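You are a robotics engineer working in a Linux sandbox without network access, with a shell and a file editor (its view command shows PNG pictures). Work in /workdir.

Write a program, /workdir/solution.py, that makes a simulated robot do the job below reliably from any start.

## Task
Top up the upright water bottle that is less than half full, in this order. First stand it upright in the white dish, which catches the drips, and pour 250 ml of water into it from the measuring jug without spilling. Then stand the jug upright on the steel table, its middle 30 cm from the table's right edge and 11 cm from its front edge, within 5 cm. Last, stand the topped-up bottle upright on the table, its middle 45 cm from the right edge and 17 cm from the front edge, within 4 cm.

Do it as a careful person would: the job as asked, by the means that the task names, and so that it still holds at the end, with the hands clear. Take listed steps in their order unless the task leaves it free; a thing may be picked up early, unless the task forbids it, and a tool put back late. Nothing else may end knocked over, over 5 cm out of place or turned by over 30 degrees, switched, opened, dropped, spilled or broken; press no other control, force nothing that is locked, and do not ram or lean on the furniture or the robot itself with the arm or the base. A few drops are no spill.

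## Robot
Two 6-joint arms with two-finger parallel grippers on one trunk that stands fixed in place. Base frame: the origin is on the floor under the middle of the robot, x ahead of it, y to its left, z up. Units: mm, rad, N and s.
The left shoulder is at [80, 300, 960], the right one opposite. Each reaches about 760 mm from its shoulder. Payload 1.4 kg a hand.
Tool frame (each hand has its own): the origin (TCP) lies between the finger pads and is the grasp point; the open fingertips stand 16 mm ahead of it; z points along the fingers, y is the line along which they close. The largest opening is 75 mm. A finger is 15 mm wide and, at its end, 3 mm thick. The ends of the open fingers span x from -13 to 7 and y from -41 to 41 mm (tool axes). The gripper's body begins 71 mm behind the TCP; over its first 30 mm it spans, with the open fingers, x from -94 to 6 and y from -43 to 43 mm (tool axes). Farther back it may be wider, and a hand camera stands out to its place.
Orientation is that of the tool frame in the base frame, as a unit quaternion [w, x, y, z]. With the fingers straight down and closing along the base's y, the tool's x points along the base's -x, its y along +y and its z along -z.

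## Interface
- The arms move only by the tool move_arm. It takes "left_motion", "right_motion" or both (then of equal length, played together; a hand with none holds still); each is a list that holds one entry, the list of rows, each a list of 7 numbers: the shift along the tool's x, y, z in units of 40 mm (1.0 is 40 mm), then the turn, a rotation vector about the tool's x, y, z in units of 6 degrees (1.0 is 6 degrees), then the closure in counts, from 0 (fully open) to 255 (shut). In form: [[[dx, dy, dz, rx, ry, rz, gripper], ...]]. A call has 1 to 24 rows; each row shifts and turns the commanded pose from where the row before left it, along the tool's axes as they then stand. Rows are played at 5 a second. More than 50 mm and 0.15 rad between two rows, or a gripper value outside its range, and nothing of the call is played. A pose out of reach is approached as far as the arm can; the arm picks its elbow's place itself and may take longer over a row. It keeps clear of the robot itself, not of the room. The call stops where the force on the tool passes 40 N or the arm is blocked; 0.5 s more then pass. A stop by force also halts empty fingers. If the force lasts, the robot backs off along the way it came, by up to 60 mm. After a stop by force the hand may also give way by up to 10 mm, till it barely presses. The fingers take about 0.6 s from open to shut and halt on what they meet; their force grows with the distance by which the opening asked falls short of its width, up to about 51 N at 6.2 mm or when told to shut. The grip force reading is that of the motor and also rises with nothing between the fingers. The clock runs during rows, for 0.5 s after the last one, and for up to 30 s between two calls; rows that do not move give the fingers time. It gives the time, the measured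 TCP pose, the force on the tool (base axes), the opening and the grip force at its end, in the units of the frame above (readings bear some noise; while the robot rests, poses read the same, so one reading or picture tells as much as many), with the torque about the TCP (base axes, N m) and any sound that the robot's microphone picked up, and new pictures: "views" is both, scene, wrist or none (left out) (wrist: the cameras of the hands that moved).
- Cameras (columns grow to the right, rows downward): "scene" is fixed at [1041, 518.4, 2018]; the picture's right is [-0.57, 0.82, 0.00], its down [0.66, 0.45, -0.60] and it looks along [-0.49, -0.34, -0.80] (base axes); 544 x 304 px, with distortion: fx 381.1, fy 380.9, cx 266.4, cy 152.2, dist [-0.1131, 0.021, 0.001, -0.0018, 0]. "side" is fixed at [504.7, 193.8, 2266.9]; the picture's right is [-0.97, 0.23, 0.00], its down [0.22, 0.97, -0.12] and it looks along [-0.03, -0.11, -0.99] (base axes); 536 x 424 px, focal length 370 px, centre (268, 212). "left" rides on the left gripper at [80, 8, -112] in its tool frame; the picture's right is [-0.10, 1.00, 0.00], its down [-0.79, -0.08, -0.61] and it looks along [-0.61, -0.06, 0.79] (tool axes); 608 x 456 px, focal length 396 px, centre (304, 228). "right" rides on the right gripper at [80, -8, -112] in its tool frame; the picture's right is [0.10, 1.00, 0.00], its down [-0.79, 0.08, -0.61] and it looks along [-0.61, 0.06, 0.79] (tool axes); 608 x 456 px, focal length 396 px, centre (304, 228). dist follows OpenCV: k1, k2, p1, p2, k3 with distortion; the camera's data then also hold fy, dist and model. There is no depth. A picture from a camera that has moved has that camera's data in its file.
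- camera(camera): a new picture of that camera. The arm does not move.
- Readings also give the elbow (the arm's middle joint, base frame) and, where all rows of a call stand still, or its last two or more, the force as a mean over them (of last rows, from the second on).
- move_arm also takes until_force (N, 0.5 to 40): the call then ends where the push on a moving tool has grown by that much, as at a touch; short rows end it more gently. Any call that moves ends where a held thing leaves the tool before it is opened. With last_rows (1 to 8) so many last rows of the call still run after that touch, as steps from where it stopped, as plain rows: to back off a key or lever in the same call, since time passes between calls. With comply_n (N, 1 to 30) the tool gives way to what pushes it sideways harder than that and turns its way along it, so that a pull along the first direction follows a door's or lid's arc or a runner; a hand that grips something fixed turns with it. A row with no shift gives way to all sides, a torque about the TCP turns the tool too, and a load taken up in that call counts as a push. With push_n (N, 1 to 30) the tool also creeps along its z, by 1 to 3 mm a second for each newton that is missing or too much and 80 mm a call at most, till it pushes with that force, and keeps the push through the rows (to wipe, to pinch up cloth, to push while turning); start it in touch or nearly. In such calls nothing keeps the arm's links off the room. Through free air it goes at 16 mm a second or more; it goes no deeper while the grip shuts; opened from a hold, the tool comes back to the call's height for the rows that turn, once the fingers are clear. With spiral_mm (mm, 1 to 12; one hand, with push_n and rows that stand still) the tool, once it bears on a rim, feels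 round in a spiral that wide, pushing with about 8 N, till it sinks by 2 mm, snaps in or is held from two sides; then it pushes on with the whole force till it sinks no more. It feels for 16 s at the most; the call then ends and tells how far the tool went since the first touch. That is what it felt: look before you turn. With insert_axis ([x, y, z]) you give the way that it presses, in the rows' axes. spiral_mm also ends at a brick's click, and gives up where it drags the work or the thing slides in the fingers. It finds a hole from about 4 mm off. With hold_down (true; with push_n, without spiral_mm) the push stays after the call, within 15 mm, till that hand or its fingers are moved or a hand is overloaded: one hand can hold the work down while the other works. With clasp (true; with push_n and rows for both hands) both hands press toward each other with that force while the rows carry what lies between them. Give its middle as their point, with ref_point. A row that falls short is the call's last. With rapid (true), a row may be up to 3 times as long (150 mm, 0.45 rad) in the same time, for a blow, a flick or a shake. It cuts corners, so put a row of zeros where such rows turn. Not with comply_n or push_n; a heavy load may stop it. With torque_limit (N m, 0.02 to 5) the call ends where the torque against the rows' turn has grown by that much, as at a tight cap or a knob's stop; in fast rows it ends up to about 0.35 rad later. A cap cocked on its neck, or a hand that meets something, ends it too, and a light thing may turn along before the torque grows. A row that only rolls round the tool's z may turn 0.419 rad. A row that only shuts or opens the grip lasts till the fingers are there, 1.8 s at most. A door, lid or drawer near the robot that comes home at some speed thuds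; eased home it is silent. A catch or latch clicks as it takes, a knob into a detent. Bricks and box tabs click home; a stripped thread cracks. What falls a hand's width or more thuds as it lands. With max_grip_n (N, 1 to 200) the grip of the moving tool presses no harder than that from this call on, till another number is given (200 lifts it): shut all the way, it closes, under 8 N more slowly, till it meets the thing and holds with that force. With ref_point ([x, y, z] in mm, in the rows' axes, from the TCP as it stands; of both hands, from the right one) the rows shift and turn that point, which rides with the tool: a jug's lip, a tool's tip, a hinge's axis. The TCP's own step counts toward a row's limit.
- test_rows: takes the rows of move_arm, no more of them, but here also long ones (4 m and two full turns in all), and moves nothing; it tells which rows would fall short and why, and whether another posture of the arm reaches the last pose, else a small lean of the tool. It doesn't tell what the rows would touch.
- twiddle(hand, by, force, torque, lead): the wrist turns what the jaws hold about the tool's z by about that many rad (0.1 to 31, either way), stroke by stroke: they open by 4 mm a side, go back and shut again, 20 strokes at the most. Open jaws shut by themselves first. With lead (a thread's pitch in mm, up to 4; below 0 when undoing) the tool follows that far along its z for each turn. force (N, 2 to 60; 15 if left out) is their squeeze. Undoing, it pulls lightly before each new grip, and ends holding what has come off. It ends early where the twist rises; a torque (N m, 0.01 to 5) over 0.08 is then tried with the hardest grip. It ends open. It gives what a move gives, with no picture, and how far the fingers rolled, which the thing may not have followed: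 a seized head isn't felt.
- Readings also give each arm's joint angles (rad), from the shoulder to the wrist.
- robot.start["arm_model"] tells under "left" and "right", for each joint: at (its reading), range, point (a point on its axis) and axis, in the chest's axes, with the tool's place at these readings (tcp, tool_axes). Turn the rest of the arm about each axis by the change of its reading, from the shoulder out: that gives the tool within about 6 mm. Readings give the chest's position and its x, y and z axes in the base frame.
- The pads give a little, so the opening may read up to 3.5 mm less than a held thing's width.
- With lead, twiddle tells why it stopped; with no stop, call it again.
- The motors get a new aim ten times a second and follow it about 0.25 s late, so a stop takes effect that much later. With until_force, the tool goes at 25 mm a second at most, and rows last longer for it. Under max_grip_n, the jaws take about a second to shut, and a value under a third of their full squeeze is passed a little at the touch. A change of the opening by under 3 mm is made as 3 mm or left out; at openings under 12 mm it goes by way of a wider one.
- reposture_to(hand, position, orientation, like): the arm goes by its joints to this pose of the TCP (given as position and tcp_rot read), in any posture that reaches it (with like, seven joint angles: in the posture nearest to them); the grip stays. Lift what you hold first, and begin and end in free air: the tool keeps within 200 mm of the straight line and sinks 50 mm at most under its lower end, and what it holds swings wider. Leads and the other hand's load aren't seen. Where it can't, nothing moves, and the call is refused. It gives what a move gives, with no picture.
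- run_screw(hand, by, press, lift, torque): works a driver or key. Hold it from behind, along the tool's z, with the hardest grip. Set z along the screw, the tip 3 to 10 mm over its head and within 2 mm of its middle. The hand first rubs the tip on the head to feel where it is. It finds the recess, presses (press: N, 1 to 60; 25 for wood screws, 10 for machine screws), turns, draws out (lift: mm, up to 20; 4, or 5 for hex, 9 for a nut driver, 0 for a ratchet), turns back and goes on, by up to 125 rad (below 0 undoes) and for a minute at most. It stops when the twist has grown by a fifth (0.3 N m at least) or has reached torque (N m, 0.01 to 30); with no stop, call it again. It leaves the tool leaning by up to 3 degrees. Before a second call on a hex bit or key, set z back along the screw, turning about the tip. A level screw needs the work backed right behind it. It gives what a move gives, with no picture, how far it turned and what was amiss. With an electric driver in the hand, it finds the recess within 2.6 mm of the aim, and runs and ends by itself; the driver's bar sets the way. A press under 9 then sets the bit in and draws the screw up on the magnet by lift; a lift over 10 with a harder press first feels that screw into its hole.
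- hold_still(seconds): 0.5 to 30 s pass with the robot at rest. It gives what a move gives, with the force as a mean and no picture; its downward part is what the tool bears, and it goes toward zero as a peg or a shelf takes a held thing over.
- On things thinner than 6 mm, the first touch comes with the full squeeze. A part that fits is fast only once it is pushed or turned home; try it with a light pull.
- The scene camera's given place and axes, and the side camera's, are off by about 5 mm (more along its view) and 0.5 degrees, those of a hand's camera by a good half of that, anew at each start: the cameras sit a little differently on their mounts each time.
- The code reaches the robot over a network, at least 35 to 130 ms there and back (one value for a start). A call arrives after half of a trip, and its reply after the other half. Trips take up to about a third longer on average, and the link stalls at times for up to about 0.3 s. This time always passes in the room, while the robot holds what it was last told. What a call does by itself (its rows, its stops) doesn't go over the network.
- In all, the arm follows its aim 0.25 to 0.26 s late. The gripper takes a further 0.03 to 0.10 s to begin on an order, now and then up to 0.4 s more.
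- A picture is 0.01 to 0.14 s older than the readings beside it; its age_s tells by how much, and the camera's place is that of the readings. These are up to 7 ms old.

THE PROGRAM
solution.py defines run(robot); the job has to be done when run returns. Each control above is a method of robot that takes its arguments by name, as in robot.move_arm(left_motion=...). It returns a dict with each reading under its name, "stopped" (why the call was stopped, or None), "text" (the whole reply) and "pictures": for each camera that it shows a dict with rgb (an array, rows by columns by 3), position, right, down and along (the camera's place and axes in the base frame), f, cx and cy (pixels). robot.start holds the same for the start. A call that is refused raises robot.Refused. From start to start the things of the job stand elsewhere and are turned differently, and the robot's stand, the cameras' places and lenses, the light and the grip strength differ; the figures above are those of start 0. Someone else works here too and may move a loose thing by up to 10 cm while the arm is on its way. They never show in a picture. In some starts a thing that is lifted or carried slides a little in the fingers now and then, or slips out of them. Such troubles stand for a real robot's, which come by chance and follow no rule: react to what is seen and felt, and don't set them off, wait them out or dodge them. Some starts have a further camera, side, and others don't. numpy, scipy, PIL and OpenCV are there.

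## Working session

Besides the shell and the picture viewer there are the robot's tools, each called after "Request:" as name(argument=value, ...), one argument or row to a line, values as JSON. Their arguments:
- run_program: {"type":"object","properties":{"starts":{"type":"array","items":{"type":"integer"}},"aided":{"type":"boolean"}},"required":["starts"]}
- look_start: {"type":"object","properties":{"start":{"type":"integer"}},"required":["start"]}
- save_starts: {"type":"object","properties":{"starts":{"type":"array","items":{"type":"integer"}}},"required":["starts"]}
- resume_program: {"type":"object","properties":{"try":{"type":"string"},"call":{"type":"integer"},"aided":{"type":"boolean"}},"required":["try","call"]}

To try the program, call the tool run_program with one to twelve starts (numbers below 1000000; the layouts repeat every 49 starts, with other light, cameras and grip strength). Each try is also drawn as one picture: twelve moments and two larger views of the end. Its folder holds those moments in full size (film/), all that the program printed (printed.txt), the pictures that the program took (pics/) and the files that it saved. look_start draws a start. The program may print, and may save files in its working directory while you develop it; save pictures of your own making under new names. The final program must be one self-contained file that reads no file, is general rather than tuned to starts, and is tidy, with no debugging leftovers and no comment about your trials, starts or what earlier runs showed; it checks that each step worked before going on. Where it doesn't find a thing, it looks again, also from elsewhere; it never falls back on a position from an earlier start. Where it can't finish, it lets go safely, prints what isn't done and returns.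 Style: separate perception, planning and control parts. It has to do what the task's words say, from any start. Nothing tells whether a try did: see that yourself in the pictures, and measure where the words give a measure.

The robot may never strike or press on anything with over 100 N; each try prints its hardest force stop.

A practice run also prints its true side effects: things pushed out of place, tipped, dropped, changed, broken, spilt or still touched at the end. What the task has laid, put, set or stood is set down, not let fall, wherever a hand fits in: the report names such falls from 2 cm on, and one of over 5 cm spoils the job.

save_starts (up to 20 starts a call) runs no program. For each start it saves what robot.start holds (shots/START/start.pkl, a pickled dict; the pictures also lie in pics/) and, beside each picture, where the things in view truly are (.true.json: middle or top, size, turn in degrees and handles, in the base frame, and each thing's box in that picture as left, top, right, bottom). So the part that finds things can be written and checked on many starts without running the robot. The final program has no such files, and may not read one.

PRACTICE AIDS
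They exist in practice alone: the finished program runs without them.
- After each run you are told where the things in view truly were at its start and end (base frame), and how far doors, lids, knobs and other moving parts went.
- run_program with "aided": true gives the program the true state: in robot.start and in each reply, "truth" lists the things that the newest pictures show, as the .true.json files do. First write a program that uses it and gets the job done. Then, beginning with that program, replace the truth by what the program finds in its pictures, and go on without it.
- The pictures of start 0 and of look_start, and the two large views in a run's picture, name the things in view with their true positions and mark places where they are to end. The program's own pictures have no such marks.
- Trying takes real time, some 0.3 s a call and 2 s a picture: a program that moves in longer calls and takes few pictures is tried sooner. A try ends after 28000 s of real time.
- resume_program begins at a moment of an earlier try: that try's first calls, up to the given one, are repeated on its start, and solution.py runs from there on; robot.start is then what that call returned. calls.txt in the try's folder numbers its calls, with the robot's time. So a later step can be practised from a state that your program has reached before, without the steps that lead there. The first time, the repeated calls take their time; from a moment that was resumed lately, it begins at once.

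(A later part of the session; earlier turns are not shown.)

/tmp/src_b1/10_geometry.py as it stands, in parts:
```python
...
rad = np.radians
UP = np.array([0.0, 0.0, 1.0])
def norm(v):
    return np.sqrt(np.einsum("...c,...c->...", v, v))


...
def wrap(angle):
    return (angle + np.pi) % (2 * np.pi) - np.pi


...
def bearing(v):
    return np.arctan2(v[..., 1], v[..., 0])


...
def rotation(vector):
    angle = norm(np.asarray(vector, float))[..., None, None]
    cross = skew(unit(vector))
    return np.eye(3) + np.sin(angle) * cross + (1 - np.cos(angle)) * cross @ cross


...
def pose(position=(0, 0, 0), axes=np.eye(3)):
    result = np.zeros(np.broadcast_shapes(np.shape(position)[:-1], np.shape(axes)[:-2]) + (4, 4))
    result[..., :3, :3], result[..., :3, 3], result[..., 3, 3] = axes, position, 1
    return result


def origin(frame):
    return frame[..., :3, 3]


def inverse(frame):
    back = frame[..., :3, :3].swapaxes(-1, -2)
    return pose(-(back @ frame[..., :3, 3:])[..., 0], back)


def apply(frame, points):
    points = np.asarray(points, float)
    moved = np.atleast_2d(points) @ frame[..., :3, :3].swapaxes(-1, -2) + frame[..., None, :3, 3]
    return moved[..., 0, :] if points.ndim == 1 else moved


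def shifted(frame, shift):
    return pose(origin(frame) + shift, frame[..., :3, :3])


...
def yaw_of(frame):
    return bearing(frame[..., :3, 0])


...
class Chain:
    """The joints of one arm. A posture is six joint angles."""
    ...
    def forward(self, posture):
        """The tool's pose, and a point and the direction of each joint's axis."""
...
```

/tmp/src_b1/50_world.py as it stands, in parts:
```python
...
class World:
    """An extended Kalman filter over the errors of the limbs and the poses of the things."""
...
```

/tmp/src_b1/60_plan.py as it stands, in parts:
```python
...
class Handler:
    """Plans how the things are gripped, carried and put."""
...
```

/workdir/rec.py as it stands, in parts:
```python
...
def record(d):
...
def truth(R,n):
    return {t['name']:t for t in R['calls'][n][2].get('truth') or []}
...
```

View /workdir/v/a.png

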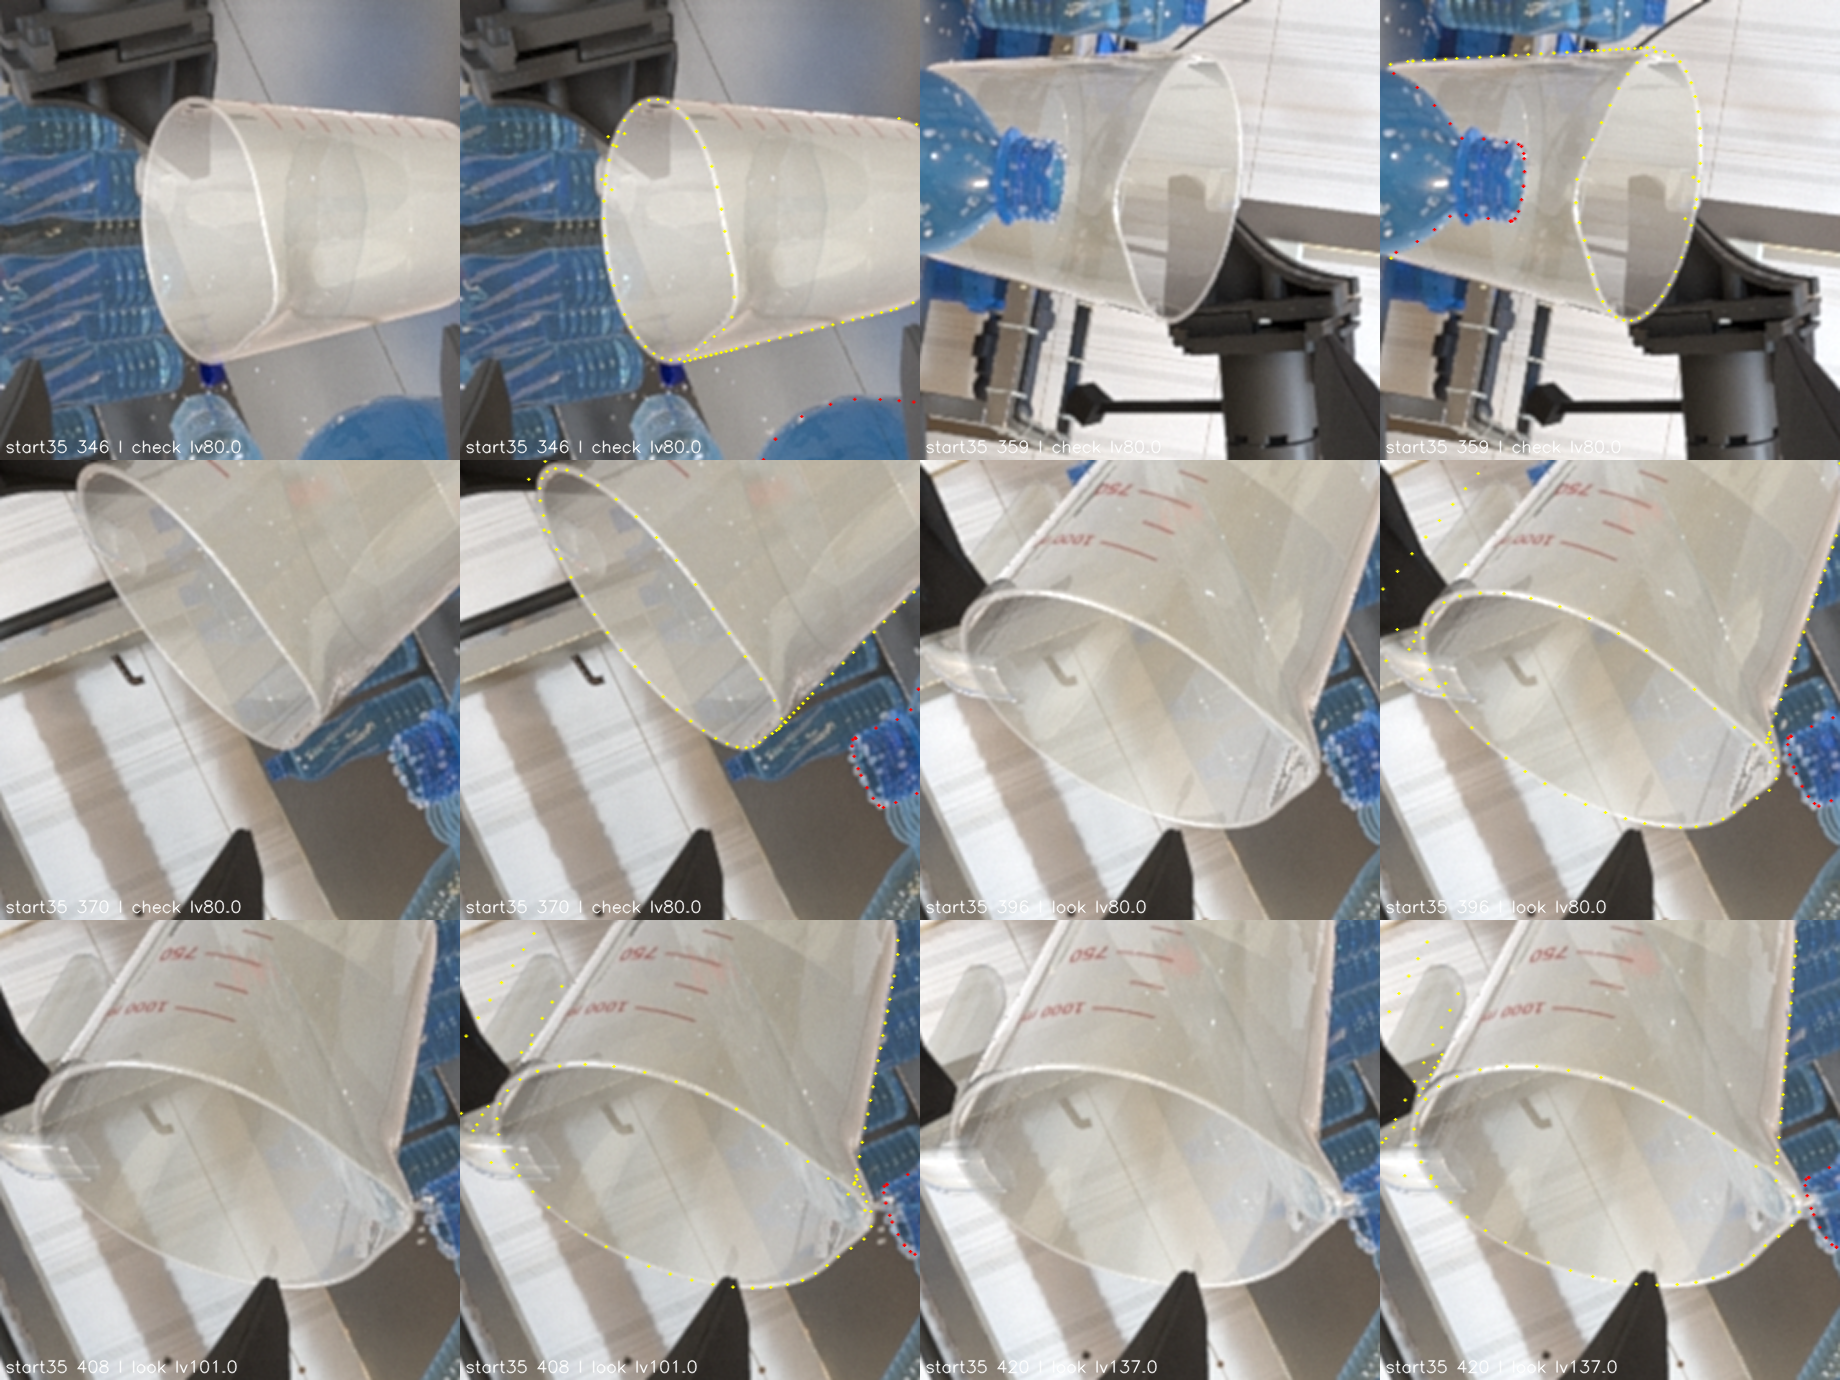

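```bash
cd /workdir; export OMP_NUM_THREADS=1 OPENBLAS_NUM_THREADS=1; for s in 35 6 21 14; do grep -v "   fit " runs/017_start$s/log.txt | grep -E "pic . (look<_make_sure<take<take_jug|glance<_make_sure<take<take_jug|look<check<lift<take_jug|look<seek|look<check<_check_bottle)" | sed -E 's/^ *([0-9]+) .* pic (.) ([a-z_]+<[a-z_]+).* (jug.*dyaw-?[0-9]+).*/\1 \2 \3 \4/' | sed -E 's/jug(.?)\[.*\] dyaw/\1/; s/<_make_sure//; s/<check//' | awk '{printf "%s%s:%s ", $2,substr($3,1,1),$NF} END{print ""}' | cut -c1-900; done
```

```text
ll:0 rg:0 ll:-1 rg:-1 ll:*-5 ll:*-5 ll:*-4 ll:*-4 rl:0 ll:0 rg:0 ll:-1 rg:-1 ll:*-5 ll:*-5 ll:*-5 ll:*-5 rl:-7 ll:-7 rg:-7 ll:-6 rg:-6 ll:*-6 ll:*-6 ll:*-5 ll:*-5 rl:-2 ll:-1 rg:-1 ll:-5 rg:-4 ll:*-5 ll:*-5 ll:*-5 ll:*-4 rl:1 ll:1 rg:1 ll:-13 rg:-13 rl:-1 ll:-0 rg:-0 ll:-1 rg:-1 ll:*-2 ll:*-2 ll:*-2 ll:*-1 rl:-3 ll:-2 rg:-2 ll:-13 rg:-13 rl:-0 ll:-0 rg:0 ll:-0 rg:-0 ll:*-3 ll:*-3 ll:*-3 ll:*-3 rl:-6 ll:-5 rg:-4 ll:-4 rg:-4 ll:*-5 ll:*-5 ll:*-5 ll:*-4 
ll:-0 rl:-0 rl:-0 ll:-2 rg:-2 ll:-1 rg:-0 ll:*-3 ll:*-3 ll:*-3 ll:*-3 rl:-4 ll:-2 rg:-2 ll:-5 rg:-5 ll:*-7 ll:*-6 ll:*-7 ll:*-6 rl:-0 ll:-0 rg:-0 ll:-3 rg:-3 ll:*-6 ll:*-5 ll:*-5 ll:*-5 rl:-0 ll:-1 rg:-0 ll:-2 rg:-1 ll:*-5 ll:*-5 ll:*-5 ll:*-5 rl:-4 ll:-2 rg:-2 ll:-3 rg:-2 ll:*-4 ll:*-4 ll:*-4 ll:*-4 rl:-0 ll:-0 rg:-0 ll:-3 rg:-3 ll:*-5 ll:*-5 ll:*-5 ll:*-5 rl:-2 ll:-1 rg:-1 ll:-1 rg:-0 ll:*-2 ll:*-1 ll:*-2 ll:*-2 rl:0 ll:0 rg:0 ll:-1 rg:-0 ll:*-4 ll:*-4 ll:*-4 ll:*-4 
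ll:0 rg:1 ll:-4 rg:-4 ll:*-1 ll:*-1 ll:*-2 ll:*-2 rl:-1 ll:-0 rg:-0 ll:-2 rg:-2 ll:*-6 ll:*-6 ll:*-5 ll:*-5 rl:-2 ll:-1 rg:-1 ll:-4 rg:-4 ll:*-5 ll:*-5 ll:*-5 ll:*-4 rl:-1 ll:-1 rg:-1 ll:-2 rg:-2 rl:-2 ll:-1 rg:-1 ll:-2 rg:-2 rl:1 ll:-0 rg:-0 ll:-2 rg:-2 rl:0 ll:0 rg:-0 ll:-6 rg:-6 rl:1 ll:1 rg:0 ll:-6 rg:-6 ll:*-4 ll:*-7 ll:*-2 ll:*-1 ll:*0 ll:*1 ll:*1 
ll:0 rg:0 ll:-1 rg:0 ll:*-5 ll:*-5 ll:*-4 ll:*-4 rl:-0 ll:0 rg:-0 ll:-2 rg:-1 ll:*-2 ll:*-2 ll:*-2 ll:*-2 rl:0 ll:0 rg:1 ll:-2 rg:-2 ll:*-5 ll:*-5 ll:*-5 ll:*-4 rl:-3 ll:-2 rg:-1 ll:-3 rg:-3 ll:*-5 ll:*-5 ll:*-5 ll:*-5 rl:-7 ll:-7 rg:-7 ll:-4 rg:-3 ll:*-1 ll:*-1 ll:*-1 ll:*-1 rl:1 ll:1 rg:1 ll:-1 rg:-1 ll:*-3 ll:*-2 ll:*-2 ll:*-2 rl:-1 ll:-0 rg:-0 ll:-2 rg:-2 ll:*-4 ll:*-4 ll:*-5 ll:*-4 rl:-0 ll:-0 rg:0 ll:-1 rg:-1 ll:*-4 ll:*-3 ll:*-3 ll:*-3 
```

```bash
cd /workdir; export OMP_NUM_THREADS=1 OPENBLAS_NUM_THREADS=1; cat > t35.py <<'E'
from strip import *
np.set_printoptions(precision=1,suppress=True,linewidth=200)
C0=np.array([-14.7,0,72.3])
def q_at(R,n,h):
    for k in range(n,0,-1):
        r=R['calls'][k][2]
        if h+'_joint angles' in r:return np.array(r[h+'_joint angles'])[Chain.JOINTS],r[h+'_gripper_width']
for d in sys.argv[1:]:
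    R=record(d);W=World(R['start']);L=W.limbs['right'];g=None
    for n,E in R['est'].items():
        if E['where'].startswith('glance') and 'take_jug' in E['where']:
            g=n;T0=E['cam']@inverse(L.mount)@inverse(L.chain.forward(q_at(R,n,'right')[0])[0])
        if 'lift<take_jug' in E['where']:
            j=truth(R,n).get('measuring jug')
            if not j:continue
            q,w=q_at(R,n,'right');T=T0@L.chain.forward(q)[0];J=E['poses']['jug']
            Jt=pose(origin(J),rotation(UP*wrap(rad(j['yaw']+180)-yaw_of(J)))@J[:3,:3]);Jt=shifted(Jt,np.array(j['centre'])-apply(Jt,C0))
            b=truth(R,n).get('part-filled water bottle');eb=apply(E['poses']['bottle'],(0,0,117))-b['centre'] if b else np.zeros(3)
            Jt=shifted(Jt,eb)
            print(d[-7:],n,'w',w,'true rel yaw %.1f est %.1f'%(np.degrees(wrap(bearing(T[:3,2])-yaw_of(Jt)))+90,np.degrees(wrap(bearing(T[:3,2])-yaw_of(J)))+90),'tcp in true jug',apply(inverse(Jt),origin(T)),'in est',apply(inverse(J),origin(T)),'tilt',j['tilt'])
print(Handler(W).handle_grip.frame)
E
python3 t35.py runs/017_start{1,5,6,14,21,23,28,35}
```

```text
_start1 94 w 9.9 true rel yaw -3.7 est 0.8 tcp in true jug [-95.4  -4.   89.7] in est [-93.  -11.9  89.2] tilt 0
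_start5 64 w 9.7 true rel yaw -4.3 est -2.2 tcp in true jug [-92.7   1.7  92.6] in est [-92.4  -6.7  92.9] tilt 1
_start5 159 w 9.8 true rel yaw -4.7 est 0.5 tcp in true jug [-91.   -0.9  92.8] in est [-91.2  -9.3  93. ] tilt 1
_start5 288 w 9.7 true rel yaw -3.9 est -1.9 tcp in true jug [-92.1  -5.3  90.8] in est [-90.9  -8.8  91.8] tilt 1
_start5 403 w 9.7 true rel yaw -3.7 est -1.3 tcp in true jug [-90.8  -5.   91.9] in est [-90.   -9.8  90.4] tilt 1
_start5 530 w 9.7 true rel yaw -3.4 est 1.2 tcp in true jug [-90.1  -4.9  88.7] in est [-89.5 -12.1  90.1] tilt 1
_start6 104 w 9.6 true rel yaw -4.0 est -0.8 tcp in true jug [-92.3  -1.7  93.8] in est [-94.1  -6.6  94.6] tilt 3
_start6 197 w 9.6 true rel yaw -5.0 est 1.8 tcp in true jug [-93.5   1.4  97. ] in est [-93.4  -9.   98.7] tilt 1
_start6 288 w 9.6 true rel yaw -4.6 est 0.9 tcp in true jug [-93.3  -0.4  96.6] in est [-93.   -8.7  97.5] tilt 1
_start6 382 w 9.6 true rel yaw -4.2 est 1.0 tcp in true jug [-92.6  -1.3  97.1] in est [-93.   -8.9  98.6] tilt 1
_start6 472 w 9.6 true rel yaw -4.0 est -0.0 tcp in true jug [-93.8  -1.   98.4] in est [-93.4  -7.   99.7] tilt 1
_start6 566 w 9.6 true rel yaw -4.7 est 0.5 tcp in true jug [-92.2  -0.7 101.4] in est [-92.8  -7.6 101.5] tilt 1
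_start6 663 w 9.6 true rel yaw -2.0 est -0.5 tcp in true jug [-93.   -5.4  94.5] in est [-93.3  -5.7  95.9] tilt 0
_start6 756 w 9.6 true rel yaw -3.2 est 0.9 tcp in true jug [-92.2  -2.9  93.8] in est [-92.6  -7.3  94. ] tilt 1
start14 70 w 9.6 true rel yaw -3.6 est 1.3 tcp in true jug [-90.6   1.7  90.9] in est [-91.8  -5.4  91. ] tilt 1
start14 165 w 9.6 true rel yaw -3.5 est -1.3 tcp in true jug [-92.6   0.8  88.7] in est [-92.2  -2.3  89.5] tilt 0
start14 257 w 9.6 true rel yaw -4.5 est 0.7 tcp in true jug [-93.4   2.4  91.4] in est [-92.9  -5.7  93.8] tilt 1
start14 348 w 9.6 true rel yaw -4.3 est 0.9 tcp in true jug [-92.2   3.4  92.5] in est [-91.9  -4.4  93.5] tilt 1
start14 442 w 9.6 true rel yaw -2.8 est -1.5 tcp in true jug [-91.6   1.9  90.1] in est [-92.    0.6  90.4] tilt 0
start14 533 w 9.6 true rel yaw -3.1 est -0.5 tcp in true jug [-90.3   2.2  90.9] in est [-91.2  -2.2  91.3] tilt 1
start14 630 w 9.6 true rel yaw -3.7 est 0.7 tcp in true jug [-90.2   4.9  93.2] in est [-90.5  -2.8  93. ] tilt 1
start14 730 w 9.6 true rel yaw -3.4 est 0.2 tcp in true jug [-90.7   3.4  92. ] in est [-91.2  -2.6  93. ] tilt 1
start21 47 w 9.9 true rel yaw -3.4 est -2.2 tcp in true jug [-93.3   3.3  90.7] in est [-94.2  -1.6  93.3] tilt 1
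start21 154 w 9.9 true rel yaw -5.4 est 0.6 tcp in true jug [-94.    3.5  96. ] in est [-93.9  -8.   97.8] tilt 1
start21 252 w 9.9 true rel yaw -3.7 est 1.3 tcp in true jug [-96.4   1.7  94.2] in est [-94.8  -5.4  94.6] tilt 1
start21 441 w 10.6 true rel yaw -3.3 est 1.0 tcp in true jug [-100.1   13.5  100. ] in est [-97.8  -3.5 103. ] tilt 2
start23 68 w 9.9 true rel yaw -4.7 est 1.0 tcp in true jug [-93.    4.6  91.8] in est [-93.   -5.2  93.7] tilt 0
start23 162 w 9.9 true rel yaw -4.5 est -2.5 tcp in true jug [-92.3   0.5  96.5] in est [-91.7  -1.   99.3] tilt 0
start23 264 w 9.9 true rel yaw -3.5 est -2.1 tcp in true jug [-91.5  -0.5  96.1] in est [-90.9  -2.5  97.7] tilt 1
start23 355 w 9.9 true rel yaw -3.2 est -1.3 tcp in true jug [-91.5  -3.   96.2] in est [-90.8  -4.6  97.5] tilt 1
start23 450 w 9.9 true rel yaw -3.7 est -2.0 tcp in true jug [-89.5  -3.3  95. ] in est [-89.8  -3.9  96.6] tilt 1
start23 544 w 9.9 true rel yaw -2.2 est -1.2 tcp in true jug [-89.9  -3.7  91.2] in est [-90.3  -3.6  93.9] tilt 1
start23 640 w 9.9 true rel yaw -3.8 est -1.3 tcp in true jug [-87.7  -2.2  94.8] in est [-89.6  -4.5  96.3] tilt 1
start23 731 w 9.6 true rel yaw -3.1 est -1.7 tcp in true jug [-87.6  -4.2  95.4] in est [-90.1  -4.   96.8] tilt 1
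start28 68 w 9.9 true rel yaw -4.8 est 0.1 tcp in true jug [-93.4   3.3  97.6] in est [-93.6  -7.7  98.2] tilt 1
start35 52 w 9.7 true rel yaw -4.3 est 0.6 tcp in true jug [-95.   -1.3  96.1] in est [-94.1  -9.2  98.1] tilt 1
start35 160 w 9.9 true rel yaw -4.3 est 0.9 tcp in true jug [-95.9  -4.6  95.3] in est [-96.2 -12.5  95.7] tilt 1
start35 255 w 9.9 true rel yaw -5.3 est 0.5 tcp in true jug [-94.7  -0.4  98.9] in est [-94.9 -11.   99.3] tilt 1
start35 346 w 9.7 true rel yaw -2.3 est 2.5 tcp in true jug [-96.7   5.5 102.3] in est [-96.9  -3.3 102. ] tilt 2
start35 465 w 9.7 true rel yaw -2.9 est -0.5 tcp in true jug [-98.   -1.9  92.8] in est [-96.   -8.2  93.6] tilt 1
start35 516 w 9.7 true rel yaw -3.5 est -0.1 tcp in true jug [-98.2  -1.5  92.9] in est [-95.3  -9.3  93. ] tilt 1
start35 573 w 9.7 true rel yaw -4.8 est 0.4 tcp in true jug [-99.7  -0.8  97.1] in est [-94.6 -10.   97.8] tilt 1
[[  0.    1.    0.  -94.5]
 [  0.2  -0.   -1.   -9.7]
 [ -1.    0.   -0.2  90.6]
 [  0.    0.    0.    1. ]]
```

```bash
cd /workdir; L(){ cat runs/017_start$1/log.txt | sed 's/ dq\[[^]]*\]//; s/the commanded pose is now.*//; s/ jug.*//' | cut -c1-190; }; L 28 | awk '($1>=185&&$1<=221)' | grep -v "fit table"; L 1 | awk '($1>=169&&$1<=173)'
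```

```text
185  190.8  1987s   r 12 travel<go<take<take_bottle miss[ 3.  1. -9.] w74.6 g0.0 F[ 1.  1. -3.] W0.0 lead0 
186  194.2  1989s      fit bottle 0.37 sh0.79 su0.4
186  194.2  1989s   pic l look<_make_sure<take<take_bottle dish[610. -83. 890.] err[-13.  -3.  -0.] bottle[608. -83. 894.] err[-13.  -4.   0.]
187  194.2  1993s      fit bottle 0.49 sh0.38 su0.4
187  194.2  1993s   pic r glance<_make_sure<take<take_bottle dish[610. -83. 890.] err[-13.  -3.  -0.] bottle[608. -83. 894.] err[-13.  -4.   0.]
188  194.2  2000s   r 6 move<take<take_bottle<stand_bottle_on_table miss[-3. -0. 10.] w74.6 g0.1 F[-9. -4. -3.] W0.0 lead7 
189  196.7  2002s      fit bottle 0.37 sh0.72 su0.6
189  196.7  2002s   pic l look<_make_sure<take<take_bottle dish[610. -83. 890.] err[-13.  -3.  -0.] bottle[608. -83. 894.] err[-13.  -4.   0.]
190  196.7  2004s      fit bottle 0.38 sh0.36 su0.7
190  196.7  2004s   pic r glance<_make_sure<take<take_bottle dish[610. -83. 890.] err[-13.  -3.  -0.] bottle[608. -83. 894.] err[-13.  -4.   0.]
191  196.7  2010s   r 2 move<take<take_bottle<stand_bottle_on_table miss[-1.  1.  3.] w74.6 g0.1 F[-3. -1. -2.] W0.0 lead0 
192  198.3  2013s   r 1 settle<take<take_bottle<stand_bottle_on_table miss[-0. -1.  3.] w74.6 g0.1 F[-4. -1.  1.] W0.0 lead3 
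193  199.1  2017s   r 1 settle<take<take_bottle<stand_bottle_on_table miss[-1.  0.  1.] w74.6 g0.1 F[-4. -1. -0.] W0.0 lead5 
194  200.0  2034s   r 5 take<take_bottle<stand_bottle_on_table<g miss[-0. -0.  1.] w24.4 g22.1 F[-2. -1. -0.] W0.0 lead5 
195  204.0  2042s   r 5 lift<take_bottle<stand_bottle_on_table<g miss[-0. -1.  4.] w24.4 g21.9 F[-3. -0. -5.] W4.6 lead56 
196  205.6  2046s   r 2 move<lift<take_bottle<stand_bottle_on_table miss[-1. -0. -5.] w24.2 g21.9 F[-7. -3. -8.] W4.6 lead56 
197  206.6  2048s      fit bottle 0.42 sh0.61 su1.2
197  206.6  2048s   pic l look<check<lift<take_bottle dish[610. -83. 890.] err[-13.  -3.  -0.] bottle*[603. -82. 895.] err[-13.  -4.  -0.] tilt1/1
197  206.6  2048s DRAW_DISH
198  206.6  2071s   r 9 move<lead<draw_dish<g miss[-1. -2. -2.] w24.2 g21.2 F[-4. -3. -4.] W4.6 lead64 
199  209.4  2073s      fit dish 0.53 sh0.68 su1.3
199  209.4  2073s      fit bottle 0.30 sh0.66 su1.0
199  209.4  2073s   pic l look<check<draw_dish<g dish[629. -47. 890.] err[-13.  -5.  -0.] bottle*[641. -28. 901.] err[-13.  -3.  -1.] tilt2/2
200  209.4  2079s   r rep move<lead<draw_dish<g miss[-2.  3. -2.] w24.2 g21.4 F[-3. -0. -7.] W4.6 lead66 
201  211.1  2082s      fit dish 0.43 sh0.76 su0.5
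201  211.1  2082s      fit bottle 0.31 sh0.70 su1.9
201  211.1  2082s   pic l look<check<draw_dish<g dish[635. -45. 890.] err[-11.  -3.  -0.] bottle*[649. -30. 902.] err[-12.  -4.  -0.] tilt1/1
202  211.1  2093s   r rep move<lead<stand_bottle_on_table<g miss[ 10.   8. -55.] w23.9 g24.3 F[ 2.  2. -4.] W4.6 lead64 
203  213.8  2097s   r rep move<lead<stand_bottle_on_table<g miss[  6.   6. -54.] w23.9 g24.9 F[ 2.  2. -7.] W4.6 lead64 
204  214.6  2101s   r rep move<lead<stand_bottle_on_table<g miss[  4.   5. -34.] w23.9 g24.6 F[-1. -0. -8.] W4.6 lead64 
205  215.5  2106s   r rep move<lead<stand_bottle_on_table<g miss[ 1.  4. -5.] w23.9 g24.2 F[ 1.  1. -6.] W4.6 lead64 
206  216.4  2110s   r rep move<lead<carry<hover miss[-43.  77.   2.] w23.9 g23.9 F[-10.  -4. -12.] W4.6 lead65 
207  217.3  2114s   r rep move<lead<carry<hover miss[-33.  58.   2.] w23.9 g23.8 F[-2. -1. -4.] W4.6 lead65 
208  218.2  2117s   r rep move<lead<carry<hover miss[-22.  40.   1.] w23.9 g24.3 F[-13.  -3. -12.] W4.6 lead65 
209  219.0  2121s   r rep move<lead<carry<hover miss[-11.  21.   4.] w23.9 g24.3 F[-7. -2. -8.] W4.6 lead65 
210  219.8  2124s   r rep move<lead<carry<hover miss[0. 0. 2.] w23.9 g24.1 F[-3.  0. -6.] W4.6 lead65 
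211  220.7  2127s      fit bottle 0.32 sh0.84 su1.5
211  220.7  2127s   pic l look<check<hover<stand_bottle_on_table dish[635. -45. 890.] err[-67.  44.  -0.] bottle*[ 698. -138.  954.] err[-12.  -3.   1.] tilt2/2
212  220.7  2135s   r 2 move<lead<carry<hover miss[0. 2. 2.] w23.9 g24.1 F[-10.  -3.  -8.] W4.6 lead63 
213  223.2  2137s      fit bottle 0.33 sh0.84 su0.6
213  223.2  2137s   pic l look<check<hover<stand_bottle_on_table dish[635. -45. 890.] err[-67.  44.  -0.] bottle*[ 691. -139.  954.] err[-12.  -3.   1.] tilt1/1
214  223.2  2144s   r 4 move<lead<stand_bottle_on_table<g miss[ 4.  1. 32.] w23.9 g24.2 F[10.  3.  3.] W4.6 lead64 
215  225.5  2147s   r 1 move<lead<put<set_down miss[ 4. -0. 31.] w23.9 g24.0 F[ 7.  1. -0.] W4.6 lead64 
216  226.4  2152s   r 3 move<lead<put<set_down miss[ 4. -2. 40.] w23.9 g24.2 F[7. 2. 2.] W4.6 lead64 
217  227.6  2171s   r 5 let_go<put<set_down<stand_bottle_on_table miss[ 3. -5.  9.] w23.9 g24.1 F[5. 1. 4.] W0.0 lead0 
218  229.2  2176s   r 2 let_go<put<set_down<stand_bottle_on_table miss[ 2. -5.  5.] w74.9 g0.1 F[ 0. -0.  1.] W0.0 lead0 
219  230.7  2186s   r 6 move<let_go<put<set_down miss[ 4. -2. -6.] w74.9 g0.0 F[3. 1. 2.] W0.0 lead0 
220  232.5  2189s   pic l look<set_down<stand_bottle_on_table<g dish[635. -45. 890.] err[-29.  60. -47.] bottle?[ 702. -142.  890.] err[52. 27. -7.]
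220  232.5  2189s FIND_THINGS
221  232.5  2226s   r 15 travel<go<view<seek miss[-0. -1.  3.] w74.9 g0.0 F[3. 0. 2.] W0.0 lead0 
169  182.0  1735s      fit bottle 0.27 sh0.81 su0.7
169  182.0  1735s      fit
169  182.0  1735s    POUR tilt 57.9/57.9 dry 37 water 590 poured 239 lip [-3.2 -0.3 10.9]
169  182.0  1735s   pic l _look<look<_stream<g dish[596.   6. 890.] err[ 4. -1. -0.] bottle[591.  -9. 894.] err[ 4. -2. -0.]
169  182.0  1735s _PAUSE
170  182.0  1787s   r 3 move<lead<_aim<_pause miss[4. 3. 1.] w9.6 g54.4 F[ 4.  2. -2.] W4.4 lead51 
171  183.3  1801s   r 1 move<lead<_aim<_pause miss[ 4.  1. -0.] w9.6 g54.9 F[ 4.  2. -2.] W4.4 lead51 
172  184.1  1805s   pic l _look<look<_pause<g dish[596.   6. 890.] err[ 4. -1. -0.] bottle[591.  -9. 894.] err[ 4. -2. -0.]
173  184.1  1809s      fit
173  184.1  1809s   pic l look<check<_check_bottle<_look dish?[596.   6. 890.] err[ 4. -1. -0.] bottle?[591.  -9. 894.] err[ 4. -2. -0.]
173  184.1  1809s RAISED Setback('the bottle is not where it was') _check_bottle<_look<look<_pause<g
```

```bash
cd /workdir; export OMP_NUM_THREADS=1 OPENBLAS_NUM_THREADS=1; cat > t36.py <<'E'
from strip import *
for d in sys.argv[1:]:
    R=record(d);last={}
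    for n,c in R['calls'].items():
        T=truth(R,n)
        for k in ('white plastic dish','part-filled water bottle','measuring jug'):
            if k in T:
                v=np.r_[T[k]['centre'],T[k]['yaw'],T[k]['tilt']]
                if k in last and norm(v[:2]-last[k][1][:2])>6 and (k[0]=='w' or n<45):print(d[-7:],k[:6],last[k][0],last[k][1],'->',n,v,c[0])
                last[k]=(n,v)
E
python3 t36.py runs/017_start{28,6,23,1} | cut -c1-150
```

```text
start28 part-f 24 [ 663.   81. 1067.  -47.    0.] -> 25 [ 675.  -60. 1059.  -58.    1.] move_arm
start28 white  28 [672. -63. 910. 159.   0.] -> 29 [623. -80. 910. 162.   0.] move_arm
start28 part-f 28 [ 671.  -64. 1026.  -58.    1.] -> 29 [ 606.  -89. 1017.  -58.    0.] move_arm
start28 part-f 30 [ 606.  -89. 1017.  -58.    0.] -> 31 [ 622.  -81. 1028.  -58.    2.] move_arm
start28 white  197 [623. -80. 910. 162.   0.] -> 198 [642. -42. 910. 156.   0.] move_arm
start28 white  202 [648. -44. 910. 154.   0.] -> 203 [642. -50. 910. 157.   0.] reposture_to
start28 white  204 [641. -52. 919. 158.  11.] -> 205 [651. -40. 932. 156.  33.] reposture_to
start28 white  205 [651. -40. 932. 156.  33.] -> 206 [660. -58. 934. 150.  36.] reposture_to
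start28 white  206 [660. -58. 934. 150.  36.] -> 207 [668. -75. 934. 147.  36.] reposture_to
start28 white  207 [668. -75. 934. 147.  36.] -> 208 [677. -92. 933. 146.  35.] reposture_to
start28 white  208 [677. -92. 933. 146.  35.] -> 209 [702. -90. 911. 134.   1.] reposture_to
start28 white  216 [702. -90. 913. 133.   3.] -> 217 [ 684. -114.  944.  155.   70.] move_arm
start28 white  217 [ 684. -114.  944.  155.   70.] -> 218 [ 680. -122.  944.  169.   78.] move_arm
start28 white  218 [ 680. -122.  944.  169.   78.] -> 219 [ 664. -121.  944.  171.   76.] move_arm
_start6 part-f 39 [ 705.  164. 1067.  -64.    0.] -> 40 [ 687.   40. 1076.  -74.    1.] move_arm
_start6 white  42 [685.  37. 910.  -2.   0.] -> 43 [589. -11. 910.   9.   0.] move_arm
_start6 part-f 42 [ 689.   38. 1011.  -74.    1.] -> 43 [ 573.  -23. 1015.  -74.    0.] move_arm
_start6 white  44 [589. -11. 910.   9.   0.] -> 45 [602.  -1. 915.   7.   6.] move_arm
start23 part-f 35 [ 676.  190. 1066.  -60.    0.] -> 36 [ 541.  141. 1068.  -68.    1.] move_arm
start23 white  39 [534. 140. 910. -56.   0.] -> 40 [536.  53. 910. -48.   0.] move_arm
start23 part-f 39 [ 534.  142. 1018.  -68.    0.] -> 40 [ 537.   30. 1022.  -68.    1.] move_arm
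start23 white  41 [536.  52. 910. -48.   0.] -> 42 [537.  46. 911. -47.   0.] move_arm
start23 part-f 43 [ 540.   25. 1021.  -68.    1.] -> 44 [ 540.   42. 1011.  -68.    1.] move_arm
_start1 part-f 25 [ 649.  178. 1065. -153.    1.] -> 26 [ 598.   61. 1060. -165.    2.] move_arm
_start1 white  29 [595.  60. 910. -90.   0.] -> 30 [591.  -1. 910. -95.   0.] move_arm
_start1 part-f 29 [ 593.   61. 1015. -165.    2.] -> 30 [ 587.  -21. 1030. -165.    1.] move_arm
_start1 white  31 [590.  -1. 910. -95.   0.] -> 32 [591.  11. 910. -89.   0.] move_arm
_start1 part-f 31 [ 586.  -22. 1030. -165.    1.] -> 32 [ 593.   -8. 1029. -166.    2.] move_arm
_start1 part-f 34 [ 593.   -9. 1027. -166.    3.] -> 35 [ 593.    5. 1018. -166.   11.] move_arm
_start1 part-f 35 [ 593.    5. 1018. -166.   11.] -> 36 [ 592.  -10. 1011. -163.    0.] move_arm
_start1 white  195 [592.   8. 910. -90.   0.] -> 196 [589.  26. 910. -89.   0.] move_arm
```

```bash
cd /workdir; ls; wc -l src/*
```

```text
__pycache__
build.sh
cal1.pkl
cal1.py
cal2.py
cal3.py
cal4.py
cal5.pkl
cal5.py
cal6.py
cal7.py
ctl0.py
ctl1.py
ctl2.py
dev.py
devlog.py
e1.py
e2.py
e3.py
ed.py
ex1.py
ex2.py
ex3.py
ex4.py
ex5.py
ex6.py
ex7.py
ex8.py
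kin.py
mock.py
mock0.py
mock2.py
mont.py
old
par.pkl
pics
rec.py
ref16.pkl
runs
shots
solution.py
src
start0
strip.py
summ.py
t1.py
t10.py
t11.py
t12.py
t13.py
t14.py
t15.py
t16.py
t17.py
t18.py
t19.py
t2.py
t20.py
t21.py
t22.py
t23.py
t24.py
t25.py
t26.py
t27.py
t28.py
t29.py
t3.py
t30.py
t31.py
t32.py
t33.py
t34.py
t35.py
t36.py
t4.py
t5.py
t6.py
t7.py
t8.py
t9.py
v
wd.py
yawc.pkl
    27 src/00_head.py
   199 src/10_geometry.py
   221 src/20_shapes.py
   288 src/30_edges.py
   218 src/50_world.py
   204 src/55_lookout.py
   372 src/60_plan.py
   120 src/70_arm.py
   160 src/80_skills.py
   124 src/85_pour.py
   231 src/90_job.py
  2164 total
```

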